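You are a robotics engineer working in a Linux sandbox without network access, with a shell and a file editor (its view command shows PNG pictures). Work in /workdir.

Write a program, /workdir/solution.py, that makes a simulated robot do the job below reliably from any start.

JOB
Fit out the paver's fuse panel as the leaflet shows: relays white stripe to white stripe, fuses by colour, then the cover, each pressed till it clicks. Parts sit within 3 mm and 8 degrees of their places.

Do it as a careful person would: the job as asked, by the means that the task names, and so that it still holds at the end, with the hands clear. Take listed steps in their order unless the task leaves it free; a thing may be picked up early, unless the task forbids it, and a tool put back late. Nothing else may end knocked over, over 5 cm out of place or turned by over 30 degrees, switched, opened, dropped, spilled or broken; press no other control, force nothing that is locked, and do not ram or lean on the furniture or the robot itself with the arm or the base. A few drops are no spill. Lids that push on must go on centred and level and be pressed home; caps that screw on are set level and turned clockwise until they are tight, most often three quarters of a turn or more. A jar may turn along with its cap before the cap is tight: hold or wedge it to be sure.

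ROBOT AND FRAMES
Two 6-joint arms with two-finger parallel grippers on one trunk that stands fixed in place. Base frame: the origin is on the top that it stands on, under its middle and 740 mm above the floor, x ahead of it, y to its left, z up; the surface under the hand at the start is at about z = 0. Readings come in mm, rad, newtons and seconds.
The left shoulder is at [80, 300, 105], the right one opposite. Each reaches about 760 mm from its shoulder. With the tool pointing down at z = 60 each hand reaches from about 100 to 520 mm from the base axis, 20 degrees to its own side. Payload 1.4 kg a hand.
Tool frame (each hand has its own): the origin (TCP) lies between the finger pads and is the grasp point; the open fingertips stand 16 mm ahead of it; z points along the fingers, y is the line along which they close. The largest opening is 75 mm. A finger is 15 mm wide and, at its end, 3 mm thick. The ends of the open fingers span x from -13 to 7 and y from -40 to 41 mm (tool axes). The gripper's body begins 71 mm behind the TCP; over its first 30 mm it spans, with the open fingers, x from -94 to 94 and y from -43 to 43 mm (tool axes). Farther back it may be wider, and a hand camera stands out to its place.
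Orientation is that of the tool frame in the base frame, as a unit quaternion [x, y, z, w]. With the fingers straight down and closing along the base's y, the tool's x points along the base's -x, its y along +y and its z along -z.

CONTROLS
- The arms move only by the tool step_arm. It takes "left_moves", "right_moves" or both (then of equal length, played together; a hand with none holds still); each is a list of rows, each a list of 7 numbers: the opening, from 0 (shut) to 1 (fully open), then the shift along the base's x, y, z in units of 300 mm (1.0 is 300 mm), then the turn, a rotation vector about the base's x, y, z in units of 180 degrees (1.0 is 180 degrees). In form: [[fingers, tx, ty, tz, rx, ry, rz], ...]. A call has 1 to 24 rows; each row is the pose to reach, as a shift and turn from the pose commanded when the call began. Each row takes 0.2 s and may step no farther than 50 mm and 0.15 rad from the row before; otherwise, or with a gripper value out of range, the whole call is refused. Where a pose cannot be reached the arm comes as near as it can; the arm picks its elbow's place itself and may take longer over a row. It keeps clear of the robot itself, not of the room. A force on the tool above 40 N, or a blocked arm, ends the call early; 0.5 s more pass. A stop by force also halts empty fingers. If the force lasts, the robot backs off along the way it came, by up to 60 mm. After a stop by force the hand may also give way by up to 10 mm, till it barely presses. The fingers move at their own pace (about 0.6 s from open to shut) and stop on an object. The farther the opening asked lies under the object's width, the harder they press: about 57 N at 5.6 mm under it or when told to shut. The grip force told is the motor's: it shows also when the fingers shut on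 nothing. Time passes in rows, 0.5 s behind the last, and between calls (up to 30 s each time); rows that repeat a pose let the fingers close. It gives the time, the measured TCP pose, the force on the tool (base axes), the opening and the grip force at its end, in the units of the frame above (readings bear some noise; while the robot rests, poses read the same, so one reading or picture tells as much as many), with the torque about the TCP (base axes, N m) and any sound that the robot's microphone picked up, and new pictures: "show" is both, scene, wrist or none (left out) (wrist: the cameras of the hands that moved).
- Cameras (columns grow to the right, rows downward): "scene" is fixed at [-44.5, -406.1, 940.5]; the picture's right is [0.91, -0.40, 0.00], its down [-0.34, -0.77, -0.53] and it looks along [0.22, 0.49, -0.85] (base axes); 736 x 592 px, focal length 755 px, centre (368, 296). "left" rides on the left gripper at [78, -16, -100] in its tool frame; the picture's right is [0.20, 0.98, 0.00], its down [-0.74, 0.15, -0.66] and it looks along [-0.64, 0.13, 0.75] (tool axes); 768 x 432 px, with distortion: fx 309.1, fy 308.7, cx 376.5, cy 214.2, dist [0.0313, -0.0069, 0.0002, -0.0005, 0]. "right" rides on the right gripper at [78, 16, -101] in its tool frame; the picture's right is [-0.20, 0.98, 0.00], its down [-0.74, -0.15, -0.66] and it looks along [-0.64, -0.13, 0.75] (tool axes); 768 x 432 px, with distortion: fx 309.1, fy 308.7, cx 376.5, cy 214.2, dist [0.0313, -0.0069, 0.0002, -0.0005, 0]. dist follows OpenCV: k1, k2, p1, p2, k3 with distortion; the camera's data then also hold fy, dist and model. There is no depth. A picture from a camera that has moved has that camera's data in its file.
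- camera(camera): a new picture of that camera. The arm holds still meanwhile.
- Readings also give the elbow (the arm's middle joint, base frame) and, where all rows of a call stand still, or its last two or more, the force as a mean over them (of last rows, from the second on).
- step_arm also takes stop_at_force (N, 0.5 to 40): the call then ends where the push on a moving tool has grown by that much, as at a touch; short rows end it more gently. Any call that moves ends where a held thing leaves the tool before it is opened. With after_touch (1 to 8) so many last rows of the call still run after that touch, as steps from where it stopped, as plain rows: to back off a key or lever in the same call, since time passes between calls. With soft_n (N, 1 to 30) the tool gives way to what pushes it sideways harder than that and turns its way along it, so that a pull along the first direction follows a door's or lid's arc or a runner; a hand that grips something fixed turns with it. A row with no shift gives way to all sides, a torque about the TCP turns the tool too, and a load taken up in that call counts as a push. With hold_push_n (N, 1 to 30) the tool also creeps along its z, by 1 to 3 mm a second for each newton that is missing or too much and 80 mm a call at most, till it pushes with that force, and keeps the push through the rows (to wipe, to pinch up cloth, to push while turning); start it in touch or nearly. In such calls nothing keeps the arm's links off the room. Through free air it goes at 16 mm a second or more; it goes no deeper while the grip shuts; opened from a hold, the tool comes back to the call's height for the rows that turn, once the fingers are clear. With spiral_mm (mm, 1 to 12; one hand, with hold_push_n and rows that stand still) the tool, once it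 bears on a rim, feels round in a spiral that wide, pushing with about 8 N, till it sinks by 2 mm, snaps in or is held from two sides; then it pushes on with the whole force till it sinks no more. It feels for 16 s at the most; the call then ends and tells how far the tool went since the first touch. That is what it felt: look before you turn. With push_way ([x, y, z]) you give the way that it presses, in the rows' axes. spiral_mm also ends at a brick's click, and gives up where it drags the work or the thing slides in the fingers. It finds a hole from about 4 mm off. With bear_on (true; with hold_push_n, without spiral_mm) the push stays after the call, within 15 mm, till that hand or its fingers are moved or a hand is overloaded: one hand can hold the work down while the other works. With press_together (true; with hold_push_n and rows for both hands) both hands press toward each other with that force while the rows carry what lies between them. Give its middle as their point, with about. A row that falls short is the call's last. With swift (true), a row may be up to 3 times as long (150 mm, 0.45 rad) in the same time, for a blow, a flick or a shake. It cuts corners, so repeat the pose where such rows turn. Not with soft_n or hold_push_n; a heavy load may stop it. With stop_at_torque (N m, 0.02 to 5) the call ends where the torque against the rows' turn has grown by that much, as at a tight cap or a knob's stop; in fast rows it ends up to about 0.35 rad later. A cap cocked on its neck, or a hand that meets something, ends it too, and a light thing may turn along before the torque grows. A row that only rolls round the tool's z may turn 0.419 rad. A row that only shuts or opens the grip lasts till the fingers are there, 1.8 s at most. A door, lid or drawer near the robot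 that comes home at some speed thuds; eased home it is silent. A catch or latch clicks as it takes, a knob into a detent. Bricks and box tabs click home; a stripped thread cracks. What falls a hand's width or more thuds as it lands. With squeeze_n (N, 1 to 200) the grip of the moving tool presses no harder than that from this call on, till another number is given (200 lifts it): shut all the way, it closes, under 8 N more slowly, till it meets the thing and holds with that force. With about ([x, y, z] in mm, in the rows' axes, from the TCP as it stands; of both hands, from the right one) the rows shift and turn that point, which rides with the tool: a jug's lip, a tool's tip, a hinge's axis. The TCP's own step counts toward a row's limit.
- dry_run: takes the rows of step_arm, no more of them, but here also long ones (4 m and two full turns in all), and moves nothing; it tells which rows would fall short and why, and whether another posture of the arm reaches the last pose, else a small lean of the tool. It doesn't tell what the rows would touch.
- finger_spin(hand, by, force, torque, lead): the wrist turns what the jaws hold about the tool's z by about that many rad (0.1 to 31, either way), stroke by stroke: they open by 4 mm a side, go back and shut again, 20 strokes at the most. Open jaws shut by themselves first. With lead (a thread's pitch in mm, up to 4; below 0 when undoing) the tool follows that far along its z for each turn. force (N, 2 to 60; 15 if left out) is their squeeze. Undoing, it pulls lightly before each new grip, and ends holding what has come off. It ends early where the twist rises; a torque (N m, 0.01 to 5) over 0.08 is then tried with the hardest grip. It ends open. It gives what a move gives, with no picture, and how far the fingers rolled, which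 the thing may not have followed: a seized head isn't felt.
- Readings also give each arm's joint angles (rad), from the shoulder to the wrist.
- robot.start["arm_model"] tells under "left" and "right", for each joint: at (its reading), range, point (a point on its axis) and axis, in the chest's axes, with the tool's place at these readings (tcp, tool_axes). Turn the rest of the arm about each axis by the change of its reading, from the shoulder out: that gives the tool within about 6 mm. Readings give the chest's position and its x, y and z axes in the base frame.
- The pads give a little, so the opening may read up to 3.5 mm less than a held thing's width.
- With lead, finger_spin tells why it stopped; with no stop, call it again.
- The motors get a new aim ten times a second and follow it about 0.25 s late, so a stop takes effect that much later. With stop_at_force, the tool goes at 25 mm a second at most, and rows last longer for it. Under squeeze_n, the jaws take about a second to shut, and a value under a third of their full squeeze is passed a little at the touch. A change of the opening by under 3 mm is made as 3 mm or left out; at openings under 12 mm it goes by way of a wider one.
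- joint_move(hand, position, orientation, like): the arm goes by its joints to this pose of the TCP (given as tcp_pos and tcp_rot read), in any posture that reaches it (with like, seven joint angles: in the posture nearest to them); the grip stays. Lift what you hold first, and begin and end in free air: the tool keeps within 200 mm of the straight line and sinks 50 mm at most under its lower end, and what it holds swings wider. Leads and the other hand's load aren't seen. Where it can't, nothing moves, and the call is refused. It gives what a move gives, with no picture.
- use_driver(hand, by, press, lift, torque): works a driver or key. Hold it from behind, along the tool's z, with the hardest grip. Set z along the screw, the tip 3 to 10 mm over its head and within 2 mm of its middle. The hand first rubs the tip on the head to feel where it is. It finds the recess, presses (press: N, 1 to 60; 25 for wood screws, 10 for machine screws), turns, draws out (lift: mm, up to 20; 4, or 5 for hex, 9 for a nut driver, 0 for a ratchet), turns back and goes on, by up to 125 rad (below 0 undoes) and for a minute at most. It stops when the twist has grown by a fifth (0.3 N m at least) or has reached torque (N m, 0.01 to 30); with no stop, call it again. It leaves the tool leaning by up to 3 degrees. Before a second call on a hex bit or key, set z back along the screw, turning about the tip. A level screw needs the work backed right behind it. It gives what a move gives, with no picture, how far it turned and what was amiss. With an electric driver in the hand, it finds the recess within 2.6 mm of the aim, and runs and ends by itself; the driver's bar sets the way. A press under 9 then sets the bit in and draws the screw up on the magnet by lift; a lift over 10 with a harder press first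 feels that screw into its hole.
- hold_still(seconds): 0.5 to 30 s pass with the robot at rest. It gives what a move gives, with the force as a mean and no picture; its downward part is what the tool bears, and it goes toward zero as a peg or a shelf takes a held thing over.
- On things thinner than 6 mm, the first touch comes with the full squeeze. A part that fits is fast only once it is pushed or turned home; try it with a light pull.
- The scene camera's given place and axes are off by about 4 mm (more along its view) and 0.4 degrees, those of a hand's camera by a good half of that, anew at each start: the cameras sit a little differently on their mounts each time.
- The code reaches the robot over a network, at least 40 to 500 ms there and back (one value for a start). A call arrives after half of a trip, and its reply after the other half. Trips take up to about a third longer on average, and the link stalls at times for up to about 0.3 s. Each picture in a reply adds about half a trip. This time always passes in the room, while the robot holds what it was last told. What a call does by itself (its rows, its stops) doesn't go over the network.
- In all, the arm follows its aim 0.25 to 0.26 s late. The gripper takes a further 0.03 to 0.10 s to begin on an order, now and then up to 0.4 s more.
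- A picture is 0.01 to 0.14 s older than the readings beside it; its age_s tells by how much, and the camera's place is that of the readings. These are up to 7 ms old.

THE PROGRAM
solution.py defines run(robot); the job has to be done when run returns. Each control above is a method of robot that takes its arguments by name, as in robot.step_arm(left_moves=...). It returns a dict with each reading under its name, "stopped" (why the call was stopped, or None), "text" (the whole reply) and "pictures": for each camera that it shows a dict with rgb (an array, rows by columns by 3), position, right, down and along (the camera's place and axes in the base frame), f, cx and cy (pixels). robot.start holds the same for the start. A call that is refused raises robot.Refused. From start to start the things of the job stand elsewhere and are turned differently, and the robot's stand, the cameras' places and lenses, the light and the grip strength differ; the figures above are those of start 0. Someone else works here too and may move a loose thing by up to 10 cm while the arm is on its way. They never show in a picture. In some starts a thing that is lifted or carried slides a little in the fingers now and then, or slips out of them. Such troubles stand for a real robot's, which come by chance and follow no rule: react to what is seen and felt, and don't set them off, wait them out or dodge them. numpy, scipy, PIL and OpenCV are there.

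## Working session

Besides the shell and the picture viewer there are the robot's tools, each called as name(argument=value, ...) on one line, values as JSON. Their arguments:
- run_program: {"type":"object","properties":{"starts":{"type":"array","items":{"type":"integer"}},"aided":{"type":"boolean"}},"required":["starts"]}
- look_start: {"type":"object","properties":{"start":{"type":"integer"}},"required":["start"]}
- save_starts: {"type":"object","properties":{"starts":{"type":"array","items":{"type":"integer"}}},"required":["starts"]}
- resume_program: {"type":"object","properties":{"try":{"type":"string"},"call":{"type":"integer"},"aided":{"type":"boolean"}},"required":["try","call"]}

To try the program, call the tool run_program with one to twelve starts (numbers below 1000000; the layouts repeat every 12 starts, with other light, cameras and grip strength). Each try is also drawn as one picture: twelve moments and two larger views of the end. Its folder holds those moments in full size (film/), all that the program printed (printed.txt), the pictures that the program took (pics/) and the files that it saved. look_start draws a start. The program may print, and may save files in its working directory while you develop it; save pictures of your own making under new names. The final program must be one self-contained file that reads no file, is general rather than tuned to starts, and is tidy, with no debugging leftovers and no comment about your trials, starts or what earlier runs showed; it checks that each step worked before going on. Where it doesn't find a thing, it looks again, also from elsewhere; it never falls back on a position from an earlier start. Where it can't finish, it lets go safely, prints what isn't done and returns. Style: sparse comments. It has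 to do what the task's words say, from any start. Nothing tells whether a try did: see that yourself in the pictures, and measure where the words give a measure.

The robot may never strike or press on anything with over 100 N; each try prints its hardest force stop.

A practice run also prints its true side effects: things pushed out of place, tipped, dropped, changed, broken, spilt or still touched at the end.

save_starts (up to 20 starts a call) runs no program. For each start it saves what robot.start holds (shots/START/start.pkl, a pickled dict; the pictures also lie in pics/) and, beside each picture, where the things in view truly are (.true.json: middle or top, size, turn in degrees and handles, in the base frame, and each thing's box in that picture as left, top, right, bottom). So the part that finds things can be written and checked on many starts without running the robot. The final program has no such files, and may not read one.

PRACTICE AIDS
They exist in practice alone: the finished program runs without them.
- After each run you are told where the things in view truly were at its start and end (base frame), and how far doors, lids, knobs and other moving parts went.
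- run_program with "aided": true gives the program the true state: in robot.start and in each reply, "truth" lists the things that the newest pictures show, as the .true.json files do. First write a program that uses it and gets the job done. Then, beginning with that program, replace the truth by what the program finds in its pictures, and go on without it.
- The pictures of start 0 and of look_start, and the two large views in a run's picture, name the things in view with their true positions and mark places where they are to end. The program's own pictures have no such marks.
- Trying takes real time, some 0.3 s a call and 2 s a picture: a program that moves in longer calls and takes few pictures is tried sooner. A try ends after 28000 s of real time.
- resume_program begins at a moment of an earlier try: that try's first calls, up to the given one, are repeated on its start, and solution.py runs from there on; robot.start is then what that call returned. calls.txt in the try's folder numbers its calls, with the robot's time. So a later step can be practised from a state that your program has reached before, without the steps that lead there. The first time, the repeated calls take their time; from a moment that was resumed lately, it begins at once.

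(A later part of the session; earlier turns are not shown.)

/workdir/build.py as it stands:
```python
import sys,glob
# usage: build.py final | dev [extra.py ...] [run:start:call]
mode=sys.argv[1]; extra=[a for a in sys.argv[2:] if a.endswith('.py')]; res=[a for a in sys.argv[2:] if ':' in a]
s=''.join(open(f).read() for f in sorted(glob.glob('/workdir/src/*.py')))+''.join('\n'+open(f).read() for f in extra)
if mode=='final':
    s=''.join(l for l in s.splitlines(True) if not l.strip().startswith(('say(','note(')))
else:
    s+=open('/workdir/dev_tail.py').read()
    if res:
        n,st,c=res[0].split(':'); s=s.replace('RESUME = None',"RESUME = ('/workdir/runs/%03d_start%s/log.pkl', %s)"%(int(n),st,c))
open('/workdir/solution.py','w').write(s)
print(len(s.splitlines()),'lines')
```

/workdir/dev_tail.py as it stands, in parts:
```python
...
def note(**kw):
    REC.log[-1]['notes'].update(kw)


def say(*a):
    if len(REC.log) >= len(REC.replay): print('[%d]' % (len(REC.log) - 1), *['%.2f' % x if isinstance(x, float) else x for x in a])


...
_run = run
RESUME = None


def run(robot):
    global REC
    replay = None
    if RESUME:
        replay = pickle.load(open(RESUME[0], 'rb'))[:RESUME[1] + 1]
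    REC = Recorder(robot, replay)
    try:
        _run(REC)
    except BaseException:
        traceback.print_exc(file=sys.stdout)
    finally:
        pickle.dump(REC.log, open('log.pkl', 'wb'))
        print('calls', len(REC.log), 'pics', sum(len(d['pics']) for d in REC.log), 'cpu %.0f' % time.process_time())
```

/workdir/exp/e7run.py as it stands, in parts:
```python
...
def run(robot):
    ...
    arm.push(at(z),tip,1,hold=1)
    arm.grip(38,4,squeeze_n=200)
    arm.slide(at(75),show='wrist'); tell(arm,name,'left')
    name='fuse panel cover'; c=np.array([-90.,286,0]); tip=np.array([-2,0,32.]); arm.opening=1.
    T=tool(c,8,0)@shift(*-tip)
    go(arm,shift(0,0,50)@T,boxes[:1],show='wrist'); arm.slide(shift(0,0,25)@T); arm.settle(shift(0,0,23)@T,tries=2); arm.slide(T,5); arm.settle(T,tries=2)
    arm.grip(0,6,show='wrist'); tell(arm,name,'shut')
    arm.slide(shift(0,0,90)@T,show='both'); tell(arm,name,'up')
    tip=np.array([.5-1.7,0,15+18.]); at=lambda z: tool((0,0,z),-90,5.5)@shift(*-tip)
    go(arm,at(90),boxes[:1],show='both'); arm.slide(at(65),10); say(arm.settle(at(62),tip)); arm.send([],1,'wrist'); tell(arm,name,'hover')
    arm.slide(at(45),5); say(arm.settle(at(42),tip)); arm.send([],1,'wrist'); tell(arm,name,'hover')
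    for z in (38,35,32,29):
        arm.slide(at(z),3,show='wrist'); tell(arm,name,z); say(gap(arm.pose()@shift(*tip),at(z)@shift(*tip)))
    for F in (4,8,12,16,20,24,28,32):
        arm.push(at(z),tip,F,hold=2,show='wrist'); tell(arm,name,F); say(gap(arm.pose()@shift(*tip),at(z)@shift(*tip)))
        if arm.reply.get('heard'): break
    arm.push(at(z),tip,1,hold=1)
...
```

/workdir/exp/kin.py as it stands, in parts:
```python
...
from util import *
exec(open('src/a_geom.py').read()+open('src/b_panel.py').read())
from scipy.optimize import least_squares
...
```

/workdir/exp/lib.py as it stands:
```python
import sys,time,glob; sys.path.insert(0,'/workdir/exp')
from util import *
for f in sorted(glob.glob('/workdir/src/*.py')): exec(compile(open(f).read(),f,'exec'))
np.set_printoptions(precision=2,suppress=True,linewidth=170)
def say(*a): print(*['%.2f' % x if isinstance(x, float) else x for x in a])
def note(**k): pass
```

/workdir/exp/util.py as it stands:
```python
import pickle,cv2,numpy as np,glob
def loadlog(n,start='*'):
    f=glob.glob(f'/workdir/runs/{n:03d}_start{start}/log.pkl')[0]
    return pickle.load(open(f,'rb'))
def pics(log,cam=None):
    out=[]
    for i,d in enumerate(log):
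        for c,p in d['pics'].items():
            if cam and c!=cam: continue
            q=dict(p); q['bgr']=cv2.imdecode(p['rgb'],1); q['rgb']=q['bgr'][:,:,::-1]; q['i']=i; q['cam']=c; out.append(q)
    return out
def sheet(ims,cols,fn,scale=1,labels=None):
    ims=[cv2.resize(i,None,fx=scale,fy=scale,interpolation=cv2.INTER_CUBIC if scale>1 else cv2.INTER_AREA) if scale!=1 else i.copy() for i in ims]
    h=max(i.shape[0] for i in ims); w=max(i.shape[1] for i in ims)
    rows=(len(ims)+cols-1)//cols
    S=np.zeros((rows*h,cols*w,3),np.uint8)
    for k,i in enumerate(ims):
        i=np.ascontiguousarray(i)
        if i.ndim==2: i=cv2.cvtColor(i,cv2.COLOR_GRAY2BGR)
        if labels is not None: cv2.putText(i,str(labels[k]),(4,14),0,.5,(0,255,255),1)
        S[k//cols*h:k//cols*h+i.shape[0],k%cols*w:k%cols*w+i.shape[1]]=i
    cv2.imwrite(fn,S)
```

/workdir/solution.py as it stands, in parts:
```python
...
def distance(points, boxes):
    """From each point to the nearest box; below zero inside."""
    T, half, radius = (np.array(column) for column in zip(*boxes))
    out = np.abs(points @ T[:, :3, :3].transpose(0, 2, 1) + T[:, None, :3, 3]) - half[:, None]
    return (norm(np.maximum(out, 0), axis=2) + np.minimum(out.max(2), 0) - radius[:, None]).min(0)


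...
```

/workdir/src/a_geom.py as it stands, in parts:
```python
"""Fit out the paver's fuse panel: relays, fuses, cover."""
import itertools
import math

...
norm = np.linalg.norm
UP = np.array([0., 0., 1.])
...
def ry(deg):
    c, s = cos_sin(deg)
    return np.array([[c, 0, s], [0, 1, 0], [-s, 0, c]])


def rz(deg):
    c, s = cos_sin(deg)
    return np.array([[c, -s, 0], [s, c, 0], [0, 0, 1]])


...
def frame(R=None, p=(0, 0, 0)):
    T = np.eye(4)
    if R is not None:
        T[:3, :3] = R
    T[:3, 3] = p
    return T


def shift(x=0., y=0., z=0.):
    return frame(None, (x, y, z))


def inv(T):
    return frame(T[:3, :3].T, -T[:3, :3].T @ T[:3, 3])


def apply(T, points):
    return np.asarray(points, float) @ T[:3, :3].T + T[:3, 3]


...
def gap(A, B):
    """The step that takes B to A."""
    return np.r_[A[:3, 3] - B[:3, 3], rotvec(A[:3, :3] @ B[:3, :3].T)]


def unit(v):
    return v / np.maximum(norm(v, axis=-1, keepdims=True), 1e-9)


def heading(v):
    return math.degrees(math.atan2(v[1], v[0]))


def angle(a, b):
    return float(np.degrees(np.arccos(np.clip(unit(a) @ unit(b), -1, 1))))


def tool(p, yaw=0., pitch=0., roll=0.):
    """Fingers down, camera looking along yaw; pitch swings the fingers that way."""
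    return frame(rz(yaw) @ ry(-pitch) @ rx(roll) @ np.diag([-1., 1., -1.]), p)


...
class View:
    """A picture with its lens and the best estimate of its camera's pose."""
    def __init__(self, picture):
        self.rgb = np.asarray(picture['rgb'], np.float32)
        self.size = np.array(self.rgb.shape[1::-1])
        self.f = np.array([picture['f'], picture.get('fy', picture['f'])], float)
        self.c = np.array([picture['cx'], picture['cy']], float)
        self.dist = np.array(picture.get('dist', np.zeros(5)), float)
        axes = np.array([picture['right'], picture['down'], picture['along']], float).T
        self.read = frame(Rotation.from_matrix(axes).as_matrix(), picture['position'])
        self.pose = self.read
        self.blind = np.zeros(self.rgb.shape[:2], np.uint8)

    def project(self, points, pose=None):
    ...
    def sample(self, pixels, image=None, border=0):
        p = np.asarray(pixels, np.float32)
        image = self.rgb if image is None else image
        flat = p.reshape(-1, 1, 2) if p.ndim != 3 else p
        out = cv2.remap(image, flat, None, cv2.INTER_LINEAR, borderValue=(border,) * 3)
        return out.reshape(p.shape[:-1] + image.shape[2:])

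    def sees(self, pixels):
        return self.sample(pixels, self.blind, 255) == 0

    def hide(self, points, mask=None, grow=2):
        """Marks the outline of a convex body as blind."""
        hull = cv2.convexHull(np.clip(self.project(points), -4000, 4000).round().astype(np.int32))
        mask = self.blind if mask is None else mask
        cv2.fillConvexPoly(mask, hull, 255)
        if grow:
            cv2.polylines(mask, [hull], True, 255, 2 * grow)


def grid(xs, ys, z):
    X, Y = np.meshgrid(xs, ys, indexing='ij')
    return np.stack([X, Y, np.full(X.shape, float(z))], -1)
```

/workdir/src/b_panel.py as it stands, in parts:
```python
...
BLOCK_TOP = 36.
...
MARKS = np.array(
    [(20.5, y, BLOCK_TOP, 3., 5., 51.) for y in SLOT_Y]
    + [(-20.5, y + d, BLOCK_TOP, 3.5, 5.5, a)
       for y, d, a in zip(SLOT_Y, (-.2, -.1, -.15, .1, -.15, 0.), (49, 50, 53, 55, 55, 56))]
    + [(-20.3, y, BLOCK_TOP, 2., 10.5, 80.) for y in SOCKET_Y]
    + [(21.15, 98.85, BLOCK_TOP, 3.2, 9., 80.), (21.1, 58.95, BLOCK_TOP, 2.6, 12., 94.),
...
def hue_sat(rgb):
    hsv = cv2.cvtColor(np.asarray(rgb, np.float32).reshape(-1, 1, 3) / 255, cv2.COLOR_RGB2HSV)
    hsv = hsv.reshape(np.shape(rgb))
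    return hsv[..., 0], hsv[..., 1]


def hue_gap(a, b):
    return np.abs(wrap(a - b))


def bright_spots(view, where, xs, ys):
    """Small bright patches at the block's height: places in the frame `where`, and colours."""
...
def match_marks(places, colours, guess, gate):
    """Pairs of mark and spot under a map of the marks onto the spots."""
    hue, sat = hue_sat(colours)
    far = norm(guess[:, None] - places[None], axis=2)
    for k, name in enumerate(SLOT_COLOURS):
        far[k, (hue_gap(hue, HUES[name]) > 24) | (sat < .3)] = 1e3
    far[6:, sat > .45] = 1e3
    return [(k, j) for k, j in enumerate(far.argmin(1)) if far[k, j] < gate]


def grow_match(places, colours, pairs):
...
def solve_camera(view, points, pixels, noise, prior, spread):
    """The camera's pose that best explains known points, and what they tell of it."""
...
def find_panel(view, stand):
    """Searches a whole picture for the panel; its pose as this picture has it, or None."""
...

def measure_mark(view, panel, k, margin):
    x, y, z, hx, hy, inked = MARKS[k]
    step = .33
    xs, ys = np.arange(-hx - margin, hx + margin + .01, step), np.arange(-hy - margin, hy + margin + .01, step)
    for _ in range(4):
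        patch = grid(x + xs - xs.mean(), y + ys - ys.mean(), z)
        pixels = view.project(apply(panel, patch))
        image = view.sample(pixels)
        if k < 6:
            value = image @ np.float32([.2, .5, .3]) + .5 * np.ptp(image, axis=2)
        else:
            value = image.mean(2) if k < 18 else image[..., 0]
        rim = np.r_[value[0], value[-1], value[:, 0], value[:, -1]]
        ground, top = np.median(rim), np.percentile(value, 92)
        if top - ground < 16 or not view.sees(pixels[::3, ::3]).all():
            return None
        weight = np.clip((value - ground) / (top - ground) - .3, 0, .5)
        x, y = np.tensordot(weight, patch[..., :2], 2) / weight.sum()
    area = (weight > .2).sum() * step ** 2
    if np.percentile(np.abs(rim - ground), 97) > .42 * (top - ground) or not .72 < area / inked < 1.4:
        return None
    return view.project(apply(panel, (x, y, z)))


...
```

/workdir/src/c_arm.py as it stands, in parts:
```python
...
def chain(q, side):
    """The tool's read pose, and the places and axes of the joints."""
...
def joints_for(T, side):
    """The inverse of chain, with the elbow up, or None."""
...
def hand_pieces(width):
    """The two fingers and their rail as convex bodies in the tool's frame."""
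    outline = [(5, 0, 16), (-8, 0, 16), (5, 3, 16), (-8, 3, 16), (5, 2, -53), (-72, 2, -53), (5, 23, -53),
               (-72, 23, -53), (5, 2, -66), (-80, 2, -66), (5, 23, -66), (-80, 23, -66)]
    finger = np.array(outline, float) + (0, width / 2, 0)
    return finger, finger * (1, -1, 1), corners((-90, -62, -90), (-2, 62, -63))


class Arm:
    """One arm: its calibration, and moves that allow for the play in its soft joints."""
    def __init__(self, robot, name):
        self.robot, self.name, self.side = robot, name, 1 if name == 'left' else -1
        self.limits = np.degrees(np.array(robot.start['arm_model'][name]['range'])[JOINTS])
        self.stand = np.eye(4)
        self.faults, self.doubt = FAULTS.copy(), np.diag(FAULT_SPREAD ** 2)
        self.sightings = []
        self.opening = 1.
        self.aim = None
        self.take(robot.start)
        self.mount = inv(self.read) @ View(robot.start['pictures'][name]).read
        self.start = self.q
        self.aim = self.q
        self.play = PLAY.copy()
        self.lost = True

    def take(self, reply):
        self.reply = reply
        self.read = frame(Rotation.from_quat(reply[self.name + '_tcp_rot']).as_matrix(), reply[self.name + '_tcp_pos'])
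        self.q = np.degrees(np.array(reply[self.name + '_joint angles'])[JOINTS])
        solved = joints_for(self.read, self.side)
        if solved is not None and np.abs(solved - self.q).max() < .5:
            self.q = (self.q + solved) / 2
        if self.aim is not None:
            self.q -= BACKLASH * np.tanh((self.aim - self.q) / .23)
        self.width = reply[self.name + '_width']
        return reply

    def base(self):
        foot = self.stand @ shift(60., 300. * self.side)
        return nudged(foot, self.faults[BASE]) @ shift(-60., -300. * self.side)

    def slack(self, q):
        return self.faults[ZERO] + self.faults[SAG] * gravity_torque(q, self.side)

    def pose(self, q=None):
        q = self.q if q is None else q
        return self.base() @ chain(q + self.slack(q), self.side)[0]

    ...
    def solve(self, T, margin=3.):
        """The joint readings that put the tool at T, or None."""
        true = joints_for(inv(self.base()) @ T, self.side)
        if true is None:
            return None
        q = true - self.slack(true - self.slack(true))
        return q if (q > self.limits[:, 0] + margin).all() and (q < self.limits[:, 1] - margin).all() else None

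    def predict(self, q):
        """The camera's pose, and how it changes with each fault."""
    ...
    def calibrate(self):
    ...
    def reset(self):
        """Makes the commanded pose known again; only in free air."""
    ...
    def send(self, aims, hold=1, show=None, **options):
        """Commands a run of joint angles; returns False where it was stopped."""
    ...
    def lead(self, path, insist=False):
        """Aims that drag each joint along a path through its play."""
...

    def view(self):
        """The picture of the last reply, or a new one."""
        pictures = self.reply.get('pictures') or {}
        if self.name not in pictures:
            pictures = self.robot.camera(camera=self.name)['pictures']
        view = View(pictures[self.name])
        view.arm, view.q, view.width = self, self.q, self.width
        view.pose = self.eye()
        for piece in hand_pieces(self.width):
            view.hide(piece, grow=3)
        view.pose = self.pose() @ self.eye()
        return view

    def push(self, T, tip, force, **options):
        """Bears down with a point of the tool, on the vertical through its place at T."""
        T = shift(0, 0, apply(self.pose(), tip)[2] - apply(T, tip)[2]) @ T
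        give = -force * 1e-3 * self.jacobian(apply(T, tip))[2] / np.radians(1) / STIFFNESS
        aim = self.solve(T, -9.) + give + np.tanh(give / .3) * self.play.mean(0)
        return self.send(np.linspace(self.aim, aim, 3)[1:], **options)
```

resume_program(try="011_start0", call=76, aided=true)

```text
start 0: the program ran to its end; ended at 207 s after 32 calls; force stops 0; side effects: none; picture: runs/012_start0/film.png
truly, at the start (base frame, mm): orange fuse middle [333.0, -101.0, 4.0], turned 75.0 degrees; yellow fuse middle [88.0, 98.0, 4.0], turned 103.0 degrees; green fuse middle [171.0, 84.0, 4.0], turned 107.0 degrees; blue fuse middle [198.0, -138.0, 22.0], turned 61.0 degrees; green fuse middle [81.0, 10.0, 4.0], turned -13.0 degrees; red fuse middle [124.0, -186.0, 4.0], turned 117.0 degrees; grey relay middle [232.0, 326.0, 14.0], turned -12.0 degrees; brown relay middle [219.0, 159.0, 14.0], turned 79.0 degrees; grey relay middle [135.0, 174.0, 14.0], turned 84.0 degrees; fuse panel cover middle [240.0, 436.0, 18.0], turned 8.0 degrees; terminals box middle [665.0, -330.0, 30.0], turned -95.0 degrees; fuse panel leaflet middle [534.0, -21.0, 133.0], turned -96.0 degrees; contact cleaner can middle [665.0, 650.0, 99.0], turned -70.0 degrees
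truly, at the end (base frame, mm): orange fuse middle [333.0, -101.0, 4.0], turned 75.0 degrees; yellow fuse middle [88.0, 98.0, 4.0], turned 103.0 degrees; green fuse middle [171.0, 84.0, 4.0], turned 107.0 degrees; blue fuse middle [198.0, -138.0, 22.0], turned 61.0 degrees; green fuse middle [81.0, 10.0, 4.0], turned -13.0 degrees; brown relay middle [219.0, 159.0, 14.0], turned 79.0 degrees; grey relay middle [135.0, 174.0, 14.0], turned 84.0 degrees; fuse panel cover middle [330.0, 153.0, 50.0], turned -90.0 degrees; fuse panel leaflet middle [534.0, -21.0, 133.0], turned -96.0 degrees
[76] up fuse panel cover [-88. 287. 104.] yaw 8.00 tilt 5 in tool [-3.39  0.49 14.64] w 58.50 f 56.90 [-0.2 -0.1 -5.3]
[84] 0.55
[85] hover fuse panel cover [ 0.  0. 82.] yaw -90.00 tilt 6 in tool [-2.88 -0.59 12.98] w 58.50 f 57.40 [-4.   1.3 -2.3]
[92] 1.00
[93] hover fuse panel cover [-1.  2. 63.] yaw -90.00 tilt 6 in tool [-2.02 -0.82 12.93] w 58.50 f 57.50 [ 6.9 -1.1 -1.4]
[94] 38 fuse panel cover [-1.  2. 59.] yaw -90.00 tilt 6 in tool [-2.05 -0.86 12.19] w 58.50 f 57.60 [0.  2.5 2.6]
[94] [-0.09  0.82  0.21 -0.   -0.    0.  ]
[95] 35 fuse panel cover [-1.  2. 58.] yaw -90.00 tilt 6 in tool [-1.76 -0.56 12.72] w 58.50 f 56.70 [1.4 0.9 5. ]
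[95] [-0.4   0.59  2.76 -0.   -0.   -0.  ]
[96] 32 fuse panel cover [-1.  2. 58.] yaw -90.00 tilt 6 in tool [-2.2  -0.89 12.45] w 58.50 f 56.90 [0.4 0.2 6.8]
[96] [-0.08  1.04  5.45  0.   -0.    0.  ]
[97] 29 fuse panel cover [-1.  2. 55.] yaw -90.00 tilt 4 in tool [-1.78 -0.23 12.21] w 58.50 f 56.40 [ 1.3 -0.4  7.2]
[97] [-0.6   0.77  5.24  0.01 -0.01 -0.01]
[98] 4 fuse panel cover [-1.  2. 54.] yaw -90.00 tilt 4 in tool [-2.45 -0.46 12.45] w 58.50 f 57.00 [-1.1 -0.5  5.6]
[98] [-0.43  1.48  4.42  0.01 -0.01 -0.  ]
[99] 8 fuse panel cover [ 0.  3. 51.] yaw -90.00 tilt 2 in tool [-1.68 -0.22 11.9 ] w 58.50 f 57.20 [ 0.9 -1.3  8.3]
[99] [ 0.26  1.78  0.93  0.02 -0.   -0.  ]
[100] 12 fuse panel cover [ 0.  3. 50.] yaw -90.00 tilt 2 in tool [-0.54  0.56 11.14] w 58.50 f 57.30 [ 3.5 -1.9 18. ]
[100] [-0.54  0.6  -0.74  0.02 -0.   -0.01]
[101] 16 fuse panel cover [ 0.  3. 50.] yaw -90.00 tilt 2 in tool [-0.92  0.62 10.68] w 58.50 f 57.00 [ 1.  -1.6 21.6]
[101] [-0.63  0.94 -1.23  0.02 -0.   -0.01]
[102] 20 fuse panel cover [ 0.  3. 50.] yaw -90.00 tilt 2 in tool [-2.58  1.72  9.16] w 58.50 f 57.00 [ 1.9 -2.3 25. ]
[102] [-1.82  2.52 -2.87  0.02  0.   -0.  ]
[103] 24 fuse panel cover [ 0.  3. 50.] yaw -90.00 tilt 2 in tool [-3.02  1.92  7.28] w 58.50 f 57.50 [ 3.7 -2.2 29.3]
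[103] [-2.13  2.85 -4.77  0.02  0.01 -0.  ]
[104] 28 fuse panel cover [ 0.  3. 50.] yaw -90.00 tilt 2 in tool [-3.23  2.29  5.84] w 58.50 f 56.90 [ 4.4 -3.2 33.5]
[104] [-2.61  3.01 -6.21  0.02  0.01 -0.  ]
[105] 32 fuse panel cover [ 0.  3. 50.] yaw -90.00 tilt 2 in tool [-2.62  2.81  5.19] w 58.50 f 56.80 [ 5.5 -3.  38.3]
[105] [-3.15  2.36 -6.81  0.02  0.01 -0.  ]
[108] left fuse panel cover [ 0.  3. 50.] yaw -90.00 tilt 2 in tool [ 6.32  0.47 74.56] w 75.10 f 0.00 [-4.4  0.7 -4.3]
calls 109 pics 65 cpu 3
```

```bash
cd /workdir && python - <<'EOF'
exec(open('/workdir/exp/lib.py').read())
A={p['i']:p for p in pics(loadlog(11,0),'left')}; B={p['i']:p for p in pics(loadlog(12,0),'left')}
print(list(A)[-22:],list(B)[-20:])
P=[A[75],A[76],A[84],A[92],B[77],B[85],B[93],B[100]]
sheet([p['bgr'][:,230:590] for p in P],4,'v/a.png',1,[p['i'] for p in P])
for p in P:
    h,s=hue_sat(p['rgb']); m=(hue_gap(h,48)<10)&(s>.6); m[:290]=0; m[:,:270]=0; m[:,420:]=0
    y,x=np.nonzero(m); print(p['i'],x.mean(),y.min(),y.mean())
EOF
```

```text
[64, 65, 68, 69, 75, 76, 77, 84, 87, 88, 89, 90, 91, 92, 93, 94, 95, 96, 97, 98, 99, 102] [68, 69, 75, 76, 77, 85, 93, 94, 95, 96, 97, 98, 99, 100, 101, 102, 103, 104, 105, 108]
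75 335.6201022146508 307 322.1039182282794
76 332.9160090191657 311 326.88105975197294
84 333.84808102345414 309 325.6913646055437
92 336.76299376299374 305 321.0909563409563
77 335.2554347826087 307 321.61654589371983
85 335.3321212121212 307 321.64
93 335.44046172539487 307 321.58323207776425
100 338.91576413959086 302 316.4380264741276
```

View /workdir/v/a.png

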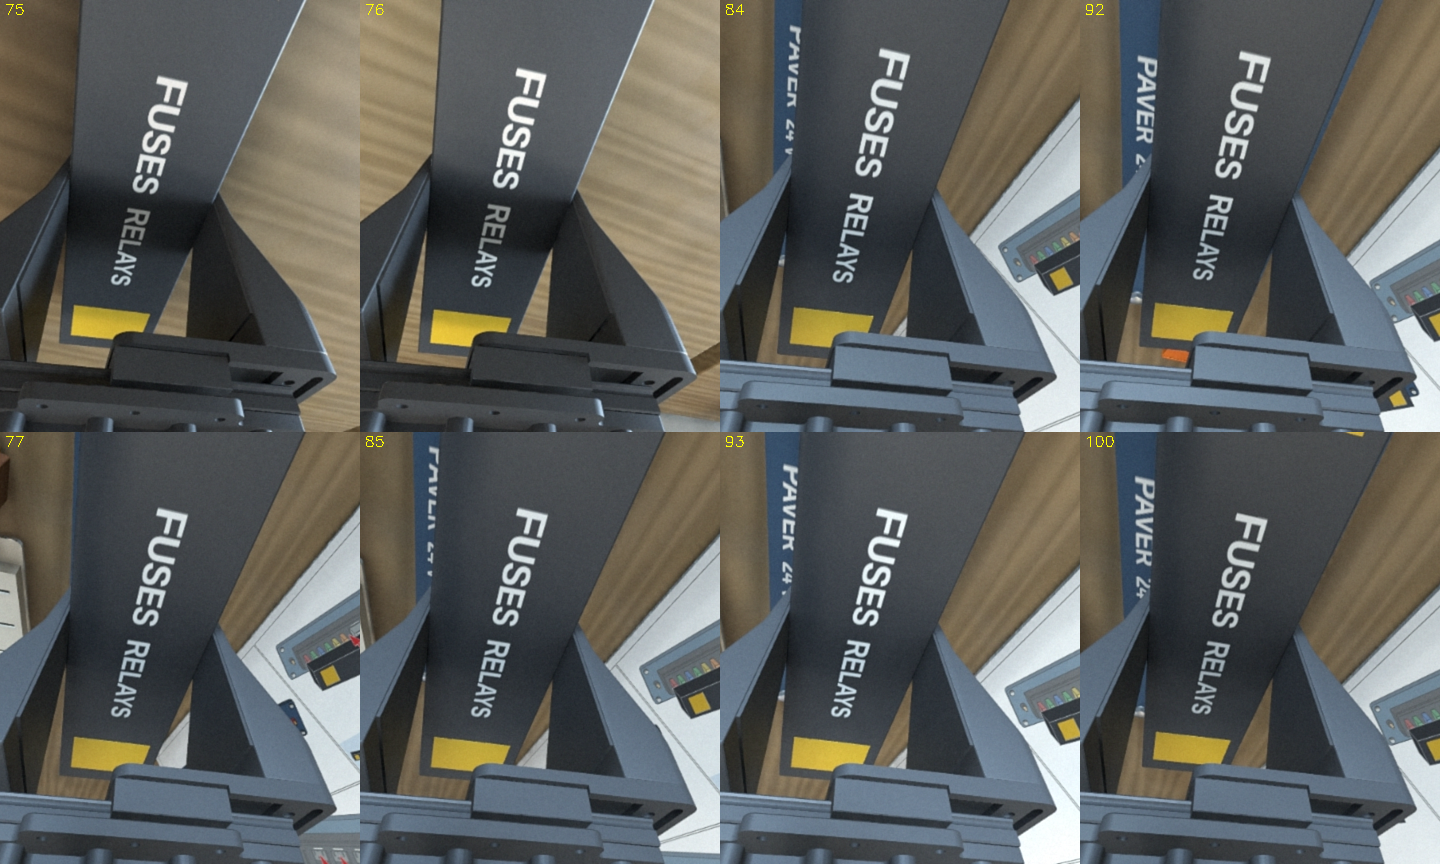

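```bash
cd /workdir && sed -i 's/tip=np.array(\[.5-1.7,0,15+18.\]); at=lambda z: tool((0,0,z),-90,5.5)/tip=np.array([-2,-.6,30.7]); at=lambda z: tool((0,0,z),-90,0)/' exp/e7run.py && python build.py dev exp/e4.py exp/e7run.py 12:0:76
```

```text
882 lines
```

resume_program(try="012_start0", call=76, aided=true)

```text
start 0: the program ran to its end; ended at 197 s after 23 calls; force stops 0; side effects: none; picture: runs/013_start0/film.png
truly, at the start (base frame, mm): orange fuse middle [333.0, -101.0, 4.0], turned 75.0 degrees; yellow fuse middle [88.0, 98.0, 4.0], turned 103.0 degrees; green fuse middle [171.0, 84.0, 4.0], turned 107.0 degrees; blue fuse middle [198.0, -138.0, 22.0], turned 61.0 degrees; green fuse middle [81.0, 10.0, 4.0], turned -13.0 degrees; red fuse middle [124.0, -186.0, 4.0], turned 117.0 degrees; grey relay middle [232.0, 326.0, 14.0], turned -12.0 degrees; brown relay middle [219.0, 159.0, 14.0], turned 79.0 degrees; grey relay middle [135.0, 174.0, 14.0], turned 84.0 degrees; fuse panel cover middle [240.0, 436.0, 18.0], turned 8.0 degrees; terminals box middle [665.0, -330.0, 30.0], turned -95.0 degrees; fuse panel leaflet middle [534.0, -21.0, 133.0], turned -96.0 degrees; contact cleaner can middle [665.0, 650.0, 99.0], turned -70.0 degrees
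truly, at the end (base frame, mm): orange fuse middle [333.0, -101.0, 4.0], turned 75.0 degrees; yellow fuse middle [88.0, 98.0, 4.0], turned 103.0 degrees; green fuse middle [171.0, 84.0, 4.0], turned 107.0 degrees; blue fuse middle [198.0, -138.0, 22.0], turned 61.0 degrees; green fuse middle [81.0, 10.0, 4.0], turned -13.0 degrees; brown relay middle [219.0, 159.0, 14.0], turned 79.0 degrees; grey relay middle [135.0, 174.0, 14.0], turned 84.0 degrees; fuse panel cover middle [330.0, 150.0, 46.0], turned -90.0 degrees; fuse panel leaflet middle [534.0, -21.0, 133.0], turned -96.0 degrees
[76] up fuse panel cover [-88. 287. 104.] yaw 8.00 tilt 5 in tool [-3.39  0.49 14.64] w 58.50 f 56.90 [-0.2 -0.1 -5.3]
[79] 0.35
[80] hover fuse panel cover [ 0.  0. 80.] yaw -90.00 tilt 0 in tool [-2.51 -0.4  12.15] w 58.50 f 56.80 [-1.4 -1.2  2.1]
[87] 0.91
[88] hover fuse panel cover [ 0. -1. 59.] yaw -90.00 tilt 0 in tool [-2.55 -0.73 12.13] w 58.50 f 56.90 [ 5.7 -2.7 -0.8]
[89] 38 fuse panel cover [-1. -1. 55.] yaw -90.00 tilt 1 in tool [-3.54 -0.47 12.43] w 58.50 f 57.10 [ 6.9 -4.6  1.1]
[89] [-1.18  0.58 -1.27  0.    0.    0.  ]
[90] 35 fuse panel cover [ 0. -1. 53.] yaw -90.00 tilt 0 in tool [-3.36 -0.54 12.52] w 58.50 f 56.70 [0.  0.4 2.5]
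[90] [ 0.    0.38 -0.18  0.   -0.   -0.  ]
[91] 32 fuse panel cover [ 0.  0. 50.] yaw -90.00 tilt 0 in tool [-1.86 -0.4  12.47] w 58.50 f 57.20 [1.1 0.6 3.5]
[91] [-0.07 -0.15 -0.23 -0.   -0.01  0.  ]
[92] 29 fuse panel cover [ 0.  0. 48.] yaw -90.00 tilt 0 in tool [-1.92 -0.91 12.34] w 58.50 f 57.10 [ 0.4 -2.3  6.4]
[92] [ 0.35 -0.11  0.64 -0.   -0.    0.  ]
[93] 4 fuse panel cover [ 0.  0. 48.] yaw -90.00 tilt 0 in tool [-2.06 -0.52 11.83] w 58.50 f 56.70 [0.4 0.7 7.1]
[93] [-0.07  0.04  0.13 -0.   -0.    0.  ]
[94] 8 fuse panel cover [ 0.  0. 47.] yaw -90.00 tilt 0 in tool [-1.79 -0.07 11.65] w 58.50 f 57.40 [ 1.6 -1.3 11.7]
[94] [-0.54 -0.22 -1.05 -0.    0.    0.  ]
[95] 12 fuse panel cover [ 0.  0. 47.] yaw -90.00 tilt 0 in tool [-2.61 -0.76 11.2 ] w 58.50 f 56.70 [ 0.5 -1.1 15.1]
[95] [ 0.15  0.59 -1.5  -0.    0.    0.01]
[96] 16 fuse panel cover [ 0.  0. 46.] yaw -90.00 tilt 0 in tool [-2.7  -0.57 11.13] w 58.50 f 57.20 [-1.2 -0.3 19.2]
[96] ['heard: snap']
[96] [-0.05  0.72 -2.57  0.    0.    0.01]
[99] left fuse panel cover [ 0.  0. 46.] yaw -90.00 tilt 0 in tool [-2.43 -0.09 79.41] w 75.10 f 0.00 [-1.1 -0.1 -4.6]
calls 100 pics 61 cpu 3
```

```bash
cd /workdir
python - <<'EOF'
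s=open('src/b_panel.py').read()
a=s.index('def measure_mark(')
s=s[:a]+'''def measure_mark(view, k, margin):
    x, y, z, hx, hy, inked = MARKS[k]
    step = .33
    xs, ys = np.arange(-hx - margin, hx + margin + .01, step), np.arange(-hy - margin, hy + margin + .01, step)
    for _ in range(4):
        patch = grid(x + xs - xs.mean(), y + ys - ys.mean(), z)
        pixels = view.project(patch)
        image = view.sample(pixels)
        if k < 6:
            value = image @ np.float32([.2, .5, .3]) + .5 * np.ptp(image, axis=2)
        else:
            value = image.mean(2) if k < 18 else image[..., 0]
        rim = np.r_[value[0], value[-1], value[:, 0], value[:, -1]]
        ground, top = np.median(rim), np.percentile(value, 92)
        if top - ground < 16 or not view.sees(pixels[::3, ::3]).all():
            return None
        weight = np.clip((value - ground) / (top - ground) - .3, 0, .5)
        x, y = np.tensordot(weight, patch[..., :2], 2) / weight.sum()
    area = (weight > .2).sum() * step ** 2
    if np.percentile(np.abs(rim - ground), 97) > .42 * (top - ground) or not .72 < area / inked < 1.4:
        return None
    return view.project((x, y, z))


def match_panel(view, reach):
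    """Marks and their pixels, for a view that may be off by up to `reach`."""
    places, colours = bright_spots(view, np.eye(4), np.arange(-35. - reach, 35. + reach),
                                   np.arange(-130. - reach, 125. + reach))
    best, score = [], 0.
    for k, j in itertools.product(range(18), range(len(places))):
        off = places[j] - MARKS[k, :2]
        if norm(off) < reach:
            pairs = match_marks(places, colours, MARKS[:18, :2] + off, 3.5)
            if len(pairs) >= max(3, len(best) - 3):
                pairs = grow_match(places, colours, pairs)
                if len(pairs) - norm(off) / reach > score:
                    best, score = pairs, len(pairs) - norm(off) / reach
    k, j = np.array(best, int).reshape(-1, 2).T
    return k, view.project(np.c_[places[j], np.full(len(j), BLOCK_TOP)])


def sight_panel(view, usable, reach):
    """The camera's pose as the panel's marks give it, with its information matrix, or None."""
    prior, spread = view.pose, np.repeat([4 * reach, reach / 60], 3)
    try:
        if reach > 2.5:
            k, pixels = match_panel(view, reach + 3)
            if len(k) < 5:
                return None
            view.pose = solve_camera(view, MARKS[k, :3], pixels, np.full(len(k), .8), prior, spread)[0]
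        for margin in (2.2, 1.8):
            found = {k: measure_mark(view, k, margin) for k in np.flatnonzero(usable)}
            k = np.array([k for k in found if found[k] is not None], int)
            if len(k) < 6:
                return None
            view.pose, info, miss = solve_camera(view, MARKS[k, :3], np.array([found[i] for i in k]),
                                                 np.where(k < 18, .15, .25), prior, spread)
        return (view.pose, info) if (miss < .6).sum() >= max(6, .7 * len(k)) else None
    finally:
        view.pose = prior
'''
s=s.replace('''    hue, sat = hue_sat(colours)
    far = norm(guess''','''    hue, sat = hue_sat(colours)
    far = norm(guess''')
open('src/b_panel.py','w').write(s)
s=open('src/a_geom.py').read()
s=s.replace('import itertools\n','import functools\nimport itertools\n')
s=s.replace('''        flat = p.reshape(-1, 1, 2) if p.ndim != 3 else p
        out = cv2.remap(image, flat, None, cv2.INTER_LINEAR, borderValue=(border,) * 3)
''','''        flat = p if p.ndim == 3 else p.reshape(1, -1, 2)
        out = cv2.remap(image, flat, None, cv2.INTER_LINEAR, borderValue=(border,) * 4)
''')
s=s.replace('''    def hide(self, points, mask=None, grow=2):
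        """Marks the outline of a convex body as blind."""
        hull = cv2.convexHull(np.clip(self.project(points), -4000, 4000).round().astype(np.int32))
        mask = self.blind if mask is None else mask
        cv2.fillConvexPoly(mask, hull, 255)
        if grow:
            cv2.polylines(mask, [hull], True, 255, 2 * grow)
''','''    def hide(self, points, grow):
        """Marks the outline of a convex body as blind."""
        hull = cv2.convexHull(self.project(points).round().astype(np.int32))
        cv2.fillConvexPoly(self.blind, hull, 255)
        cv2.polylines(self.blind, [hull], True, 255, 2 * grow)
''')
s=s.replace("self.rgb = np.asarray(picture['rgb'], np.float32)","self.rgb = np.ascontiguousarray(picture['rgb'], np.uint8)")
s=s.replace("        image = self.rgb if image is None else image\n","        image = self.rgb if image is None else image\n")
s=s.replace("        return out.reshape(p.shape[:-1] + image.shape[2:])","        return out.reshape(p.shape[:-1] + image.shape[2:]).astype(np.float32, copy=False)")
open('src/a_geom.py','w').write(s)
s=open('src/c_arm.py').read()
a=s.index('    def view(self):'); b=s.index('    def push(')
s=s[:a]+s[b:]+'''
    def blinkered(self, picture, width, grow):
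        view = View(picture)
        view.arm, view.q, view.pose = self, self.q, self.eye()
        for piece in hand_pieces(width):
            view.hide(piece, grow)
        view.pose = self.pose() @ self.eye()
        return view

    def view(self):
        """The picture of the last reply, or a new one."""
        picture = (self.reply.get('pictures') or {}).pop(self.name, None)
        return self.blinkered(picture or self.robot.camera(camera=self.name)['pictures'][self.name], self.width, 2)
'''
s=s.replace('''        self.take(robot.start)
        self.mount''','''        self.heard, self.load = [], None
        self.take(robot.start)
        self.mount''').replace('''        self.reply = reply
''','''        self.reply = dict(reply, pictures=dict(reply.get('pictures') or {}))
        self.heard.append(str(reply.get('heard') or ''))
''').replace("(self.reply.get('pictures') or {}).pop","self.reply['pictures'].pop")
s=s.replace('''        self.start = self.q
        self.aim = self.q
''','''        self.start = self.aim = self.q
        self.home = joints_for(frame(rz(65 * self.side), (60, 300 * self.side, 0)) @ tool((190, 0, 220), 0, 17), self.side)
''')
open('src/c_arm.py','w').write(s)
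EOF
cat > src/d_room.py <<'EOF'


# ---------------------------------------------------------------- keeping clear

def box(T, lo, hi, radius=0.):
    lo, hi = np.array(lo, float), np.array(hi, float)
    return inv(T @ shift(*(lo + hi) / 2)), (hi - lo) / 2, radius


def rod(a, b, radius):
    along = unit(b - a)
    across = unit(np.cross(along, (.6, .7, .39)))
    return box(frame(np.c_[across, np.cross(along, across), along], a), (0, 0, 0), (0, 0, norm(b - a)), radius)


def pierces(a, b, half):
    """Whether the lines from a to b pass through a box round the origin."""
    way = b - a
    way = np.where(np.abs(way) < 1e-6, 1e-6, way)
    middle, spread = -a / way, half / np.abs(way)
    return np.maximum((middle - spread).max(-1), 0) < np.minimum((middle + spread).min(-1), 1)


class Room:
    """Obstacles as boxes with rounded edges."""

    def __init__(self, boxes):
        self.boxes = list(boxes)
        self.T, self.half, self.radius = (np.array(column) for column in zip(*self.boxes))

    def local(self, points):
        return points @ self.T[:, :3, :3].transpose(0, 2, 1) + self.T[:, None, :3, 3]

    def distances(self, points):
        """From each box to each point; below zero inside."""
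        out = np.abs(self.local(points)) - self.half[:, None]
        x, y, z = out[..., 0], out[..., 1], out[..., 2]
        outside = np.sqrt(np.maximum(x, 0) ** 2 + np.maximum(y, 0) ** 2 + np.maximum(z, 0) ** 2)
        return outside + np.minimum(np.maximum(np.maximum(x, y), z), 0) - self.radius[:, None]

    def gaps(self, arm, q, width, load=None):
        """How near the arm and its load come to each box."""
        T, places, _ = chain(q + arm.slack(q), arm.side)
        balls = hand_balls(round(width), arm.side)
        if load is not None:
            balls = np.vstack([balls, load])
        links = np.vstack([np.linspace(places[2], places[3], 6), (places[3] + places[4]) / 2])
        points = apply(arm.base(), np.vstack([apply(T, balls[:, :3]), links]))
        return (self.distances(points) - np.r_[balls[:, 3], np.full(7, 48.)]).min(1)

    def hides(self, eye, points):
        half = (self.half + self.radius[:, None])[:, None]
        return pierces(self.local(eye[None]), self.local(points), half).any(0)


@functools.lru_cache(None)
def hand_balls(width, side):
    """Balls that outline a hand in its tool's frame: middles and radii."""
    balls = []
    for z in (16, 10, 3, -6, -18, -32, -46, -62):
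        back, thick = -9 - .92 * (16 - z), min(3 + .28 * (16 - z), 23)
        balls += [(x, s * (width / 2 + y), z, 0) for x in np.linspace(back, 6, 3 + (16 - z) // 14)
                  for y in (0, thick) for s in (1, -1)]
    balls += [(x, y, -84, 18) for x in (-78, -44, -11) for y in (-46, -15, 15, 46)]
    balls += [(x, -16 * side * x / 78, -100, r) for x, r in ((25, 14), (50, 14), (78, 22))]
    balls += [(-44, 0, z, 38) for z in (-125, -150, -175)]
    return np.array(balls)


def arm_boxes(arm):
    T, places, _ = chain(arm.q, arm.side)
    joints = apply(arm.base(), np.vstack([places[1:5], apply(T, (-44, 0, -80))]))
    return [rod(a, b, 45.) for a, b in zip(joints, joints[1:])] + [box(arm.pose(), (-94, -62, -120), (98, 62, 16))]


def robot_boxes(stand):
    boxes = [box(stand, (0, 0, -50), (0, 0, 40), 52.), box(stand, (-150, -8, 0), (0, 8, 900), 22.)]
    for y in (300, -300):
        boxes += [box(stand, (60, y, 0), (60, y, 100), 46.), box(stand, (20, y - 102, -5), (100, y + 102, 4))]
    return boxes


def route(arm, goal, room, margin):
    """Joint angles that lead to the goal clear of the room, or None."""
    lever = np.array([8., 8., 6., 5., 5., 3.])
    width = arm.width if arm.load is not None else max(arm.width, 75 * arm.opening)
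    ends = [room.gaps(arm, q, width, arm.load) for q in (arm.q, goal)]
    margin = np.minimum(margin, np.minimum(*ends) - 1.5)

    def leg(a, b):
        path = np.linspace(a, b, math.ceil(norm((b - a) * lever) / 30) + 2)[1:]
        order = np.argsort((np.arange(len(path)) * .618 + .5) % 1)
        return list(path) if all((room.gaps(arm, path[k], width, arm.load) > margin).all() for k in order) else None

    lifts = sorted(itertools.product((0, 6, 14, 28, 45), (0, 8, 18, 35)), key=sum)
    detours = [np.array([0, -a, -b, (a + b) / 2, 0, 0]) for a, b in lifts]
    for detour in detours + list(np.random.default_rng(0).normal(0, 22, (80, 6))):
        for shares in ((.5,), (.05, .95)):
            stops = [np.clip(arm.q + share * (goal - arm.q) + detour, arm.limits[:, 0] + 3, arm.limits[:, 1] - 3)
                     for share in shares]
            path = []
            for a, b in zip([arm.q] + stops, stops + [goal]):
                part = leg(a, b)
                if part is None:
                    break
                path += part
            else:
                return path
    return None
EOF
cat > src/g_bench.py <<'EOF'


# ---------------------------------------------------------------- looking round

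ORIGIN = np.eye(4)
TABLE = box(ORIGIN, (-3000, -3000, -500), (3000, 3000, 0))
PANEL = [box(ORIGIN, (-55, -165, -9), (55, 165, 10)), box(ORIGIN, (-29.5, -126.5, 0), (29.5, 126.5, 28)),
         box(ORIGIN, (-26, -122.5, 0), (26, 122.5, BLOCK_TOP)), box(ORIGIN, (-7, -144, 0), (7, 144, 31))]
BACK_OF_BENCH = box(ORIGIN, (275, -1500, 0), (1500, 1500, 215))
UNSEEN = [box(ORIGIN, (-3000, -3000, 0), (3000, 3000, 45)), box(shift(55) @ frame(ry(25)), (0, -420, -50), (300, 260, 310))]


class Trouble(Exception):
    """A step did not work out; it may be tried again."""


class Bench:
    """What is known of the work place, and the ways to learn more."""

    def __init__(self, robot):
        self.robot = robot
        self.arms = [Arm(robot, 'left'), Arm(robot, 'right')]
        self.stand = np.eye(4)
        self.fixtures = UNSEEN
        self.parts, self.views = [], []
        self.rng = np.random.default_rng(1)

    def boxes(self, without=None):
        loose = [b for part in self.parts if part is not without for b in part.boxes()]
        return [TABLE, *PANEL, BACK_OF_BENCH, *self.fixtures, *robot_boxes(self.stand), *loose]

    def other(self, arm):
        return self.arms[arm is self.arms[0]]

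    def room(self, arm, without=None):
        return Room(self.boxes(without) + arm_boxes(self.other(arm)))

    def travel(self, arm, q, margin=15., **options):
        if q is None:
            raise Trouble('out of reach')
        if q is not arm.home:
            self.park(self.other(arm))
        if arm.lost:
            arm.reset()
        path = route(arm, q, self.room(arm), margin) or route(arm, q, self.room(arm), margin / 3)
        if path is None:
            raise Trouble('no clear way')
        if not arm.send(arm.lead(path), **options):
            raise Trouble(f"stopped on the way: {arm.reply['stopped']}")

    def park(self, arm):
        if np.abs(arm.q - arm.home).max() > 5:
            self.travel(arm, arm.home, hold=0)

    def look(self, arm):
        """Takes a picture, and lets the panel in it improve the arm's calibration."""
        view = arm.view()
        view.screens = Room(self.boxes()[1:5] + robot_boxes(self.stand) + arm_boxes(self.other(arm)))
        self.views.append(view)
        F = arm.predict(view.q)[1]
        F = F[:3] + np.cross(F[3:].T, -view.pose[:3, 3]).T
        reach = 2.5 * np.sqrt(np.trace(F @ arm.doubt @ F.T))
        fitted = Room([TABLE] + [b for part in self.parts for b in part.boxes()])
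        usable = view.sees(view.project(MARKS[:, :3])) & ~fitted.hides(view.pose[:3, 3], MARKS[:, :3])
        if reach > 25:
            panel = find_panel(view, self.stand)
            if panel is not None:
                view.pose, reach, usable = inv(panel) @ view.pose, 8., np.ones(len(MARKS), bool)
        sighting = sight_panel(view, usable, reach) if reach <= 25 and usable.sum() >= 8 else None
        if sighting is not None:
            say('sight', arm.name, 'reach', reach, gap(sighting[0] @ inv(arm.eye()), arm.pose(view.q)) * [1, 1, 1, 57, 57, 57])
            view.sighted, info = sighting
            view.weight = np.linalg.solve(np.eye(6) + info * np.repeat([.3, .0012], 3) ** 2, info)
            arm.sightings.append(view)
            arm.calibrate()
        view.pose = arm.predict(view.q)[0]
        note(pose=view.pose, q=view.q)
        return view

    def locate_panel(self):
        """Draws both hands in and finds the panel, which is the frame for all that follows."""
        views = [View(self.robot.start['pictures']['scene'])]
        for arm in self.arms:
            views.append(arm.view())
            arm.reset()
            arm.opening = 0.
        for turn in (0, -30, -55, -10):
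            for arm in self.arms:
                place = frame(rz(turn * arm.side), (60, 300 * arm.side, 0)) @ tool((200, 0, 200), 0, 12)
                arm.send(arm.lead([arm.solve(place)]), hold=2)
            for attempt in range(2):
                panel = next((T for T in (find_panel(view, self.stand) for view in views) if T is not None), None)
                if panel is not None:
                    self.stand = self.arms[0].stand = self.arms[1].stand = inv(panel)
                    return
                views = [arm.view() for arm in self.arms] if attempt == 0 else []
        raise Trouble('the panel is nowhere to be seen')

    def lookouts(self, arm, count, targets, distance, margin):
        """Safe joint angles that put one of the targets in the clear part of the hand's picture."""
        room, found = self.room(arm), []
        for _ in range(60 * count):
            target = targets[self.rng.integers(len(targets))]
            swing = heading(target - apply(arm.base(), (60, 300 * arm.side, 0)))
            yaw, pitch, roll, right, down, far = self.rng.uniform(
                (-115, -25, -25, -.6, -.5, distance[0]), (115, 35, 25, .6, -.25, distance[1]))
            T = tool(target, swing + yaw, pitch, roll) @ shift(*-apply(arm.eye(), far * unit(np.array([right, down, 1]))))
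            q = arm.solve(T, 6.)
            if q is not None and room.gaps(arm, q, 40).min() > margin:
                found.append(q)
                if len(found) == count:
                    break
        return found

    def cells(self):
        """Places on the table within reach of a hand."""
        cells = grid(np.arange(-500, 200, 25), np.arange(-600, 601, 25), 12).reshape(-1, 3)
        x, y, _ = apply(inv(self.stand), cells).T
        inside = (x > -40) & (np.abs(y) < 520) & (np.hypot(x - 60, np.abs(y) - 300) < 620)
        return cells[inside & (Room(robot_boxes(self.stand)).distances(cells).min(0) > 0)]

    def coverage(self, arm, qs, cells):
        """How well each cell shows from each set of joint angles."""
        view = arm.blinkered(self.robot.start['pictures'][arm.name], 0, 12)
        screens = Room(PANEL[:3] + robot_boxes(self.stand) + arm_boxes(self.other(arm)))
        for q in qs:
            view.pose = arm.pose(q) @ arm.eye()
            rays = view.pose[:3, 3] - cells
            shown = view.sees(view.project(cells)) & ~screens.hides(view.pose[:3, 3], cells)
            yield shown * np.minimum(1, (350 / norm(rays, axis=1)) ** 2 * (unit(rays)[:, 2] / .7) ** 2)

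    def explore(self, arm, cells, need):
        """Takes pictures till the arm is calibrated and the cells on its side have been seen."""
        self.park(self.other(arm))
        own = apply(inv(self.stand), cells)[:, 1] * arm.side > -40
        qs = self.lookouts(arm, 120, cells[own], (240, 380), 30) if own.any() else []
        if len(arm.sightings) < 9:
            qs += self.lookouts(arm, 80, MARKS[:18, :3], (200, 330), 30)
        shown = list(self.coverage(arm, qs, np.vstack([MARKS[:, :3], cells])))
        noise = np.diag(np.repeat([.5, .002], 3) ** 2)

        def gain(k):
            marks, table = shown[k][:len(MARKS)], shown[k][len(MARKS):]
            value = 15 * np.minimum(table, need)[own].sum() / max(own.sum(), 1)
            if len(arm.sightings) < 9 and (marks > .6).sum() >= 16:
                F = arm.predict(qs[k])[1]
                value += 1 + .3 * np.linalg.slogdet(np.linalg.solve(noise, F @ arm.doubt @ F.T + noise))[1]
                value += marks.sum() * (not arm.sightings)
            return value

        for _ in range(min(24, len(qs))):
            gains = np.array([gain(k) for k in range(len(qs))])
            if gains.max() < .45:
                break
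            k = int(np.argmax(gains * (1 - norm(np.array(qs) - arm.q, axis=1) / 500)))
            q, table = qs.pop(k), shown.pop(k)[len(MARKS):]
            if route(arm, q, self.room(arm), 25) is not None:
                self.travel(arm, q, 25, hold=3, show='wrist')
                self.look(arm)
                need -= np.minimum(table, need)

    def survey(self):
        cells = self.cells()
        need = np.full(len(cells), 2.)
        for arm in self.arms[::-1]:
            self.explore(arm, cells, need)
            if len(arm.sightings) < 5:
                raise Trouble('the panel shows too badly to calibrate the arms on')
        say('views', len(self.views), 'uncovered', int((need > 1).sum()), 'of', len(cells))
        true = np.array([arm.pose(arm.start)[:3, 3] for arm in self.arms])
        read = np.array([chain(arm.start, arm.side)[0][:3, 3] for arm in self.arms])
        R = rz(heading(true[0] - true[1]) - heading(read[0] - read[1]))
        self.stand = frame(R, (true.mean(0) - R @ read.mean(0)) * (1, 1, 0))
        for view in self.views:
            view.pose = view.arm.predict(view.q)[0]

    def close_up(self, point, others, without=None):
        """A near picture of a point, from another side than the other views."""
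        best = []
        for arm in self.arms:
            screens = Room(self.boxes(without)[1:5] + robot_boxes(self.stand))
            for q in self.lookouts(arm, 40, [point], (160, 260), 18):
                eye = (arm.pose(q) @ arm.eye())[:3, 3]
                if not screens.hides(eye, point[None] + 4 * UP)[0]:
                    apart = min([60.] + [angle(eye - point, view.pose[:3, 3] - point) for view in others])
                    busy = np.abs(self.other(arm).q - self.other(arm).home).max() > 5
                    value = (apart - norm(eye - point) / 4 - abs(angle(eye - point, UP) - 30) / 1.5
                             - norm(q - arm.q) / 12 - 20 * busy)
                    best.append((value, arm, q))
        if not best:
            raise Trouble('no place to look from')
        _, arm, q = max(best, key=lambda entry: entry[0])
        self.travel(arm, q, hold=3, show='wrist')
        return self.look(arm)
EOF
cat > exp/e8run.py <<'EOF'
def run(robot):
    b=Bench(robot)
    b.locate_panel(); b.survey()
    T={}
    for d in REC.log:
        for t in d.get('truth',[]): T[t['name'],tuple(t['centre'])]=t
    note(stand=b.stand,poses=[v.pose for v in b.views],faults=[a.faults.copy() for a in b.arms])
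    say('panel',inv(b.stand)[:3,3],heading(inv(b.stand)[:,0]))
    for t in T.values():
        if 'leaflet' in t['name']:
            W=b.stand@frame(rz(t['yaw']+90),(*t['centre'][:2],0))@shift(-96)@frame(ry(30))
            b.fixtures=[UNSEEN[0],box(W,(0,-215,0),(150,215,310))]
    todo=[t for t in T.values() if t['name'].split()[-1] in ('fuse','relay','cover')]
    for t in sorted(todo,key=lambda t:-t['centre'][1]):
        p=apply(b.stand,t['centre']); vs=[]
        for k in range(2):
            try: vs.append(b.close_up(p,vs)); note(part=t)
            except Trouble as e: say(t['name'],e)
EOF
sed -i "s/    if len(REC.log) >= len(REC.replay): print/    if len(REC.log) >= len(REC.replay): print/" dev_tail.py
python - <<'EOF'
s=open('/workdir/dev_tail.py').read()
s=s.replace("""def run(robot):
    global REC
""","""def run(robot):
    global REC
    real_out = sys.stdout
    sys.stdout = open('say.txt', 'w')
""").replace("""        print('calls',""","""        sys.stdout.close(); sys.stdout = real_out
        print(''.join(open('say.txt').readlines()[-TAIL:])[-200 * TAIL:])
        print('calls',""").replace("RESUME = None","RESUME = None\nTAIL = 3")
open('/workdir/dev_tail.py','w').write(s)
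EOF
python build.py dev exp/e8run.py
```

```text
981 lines
```

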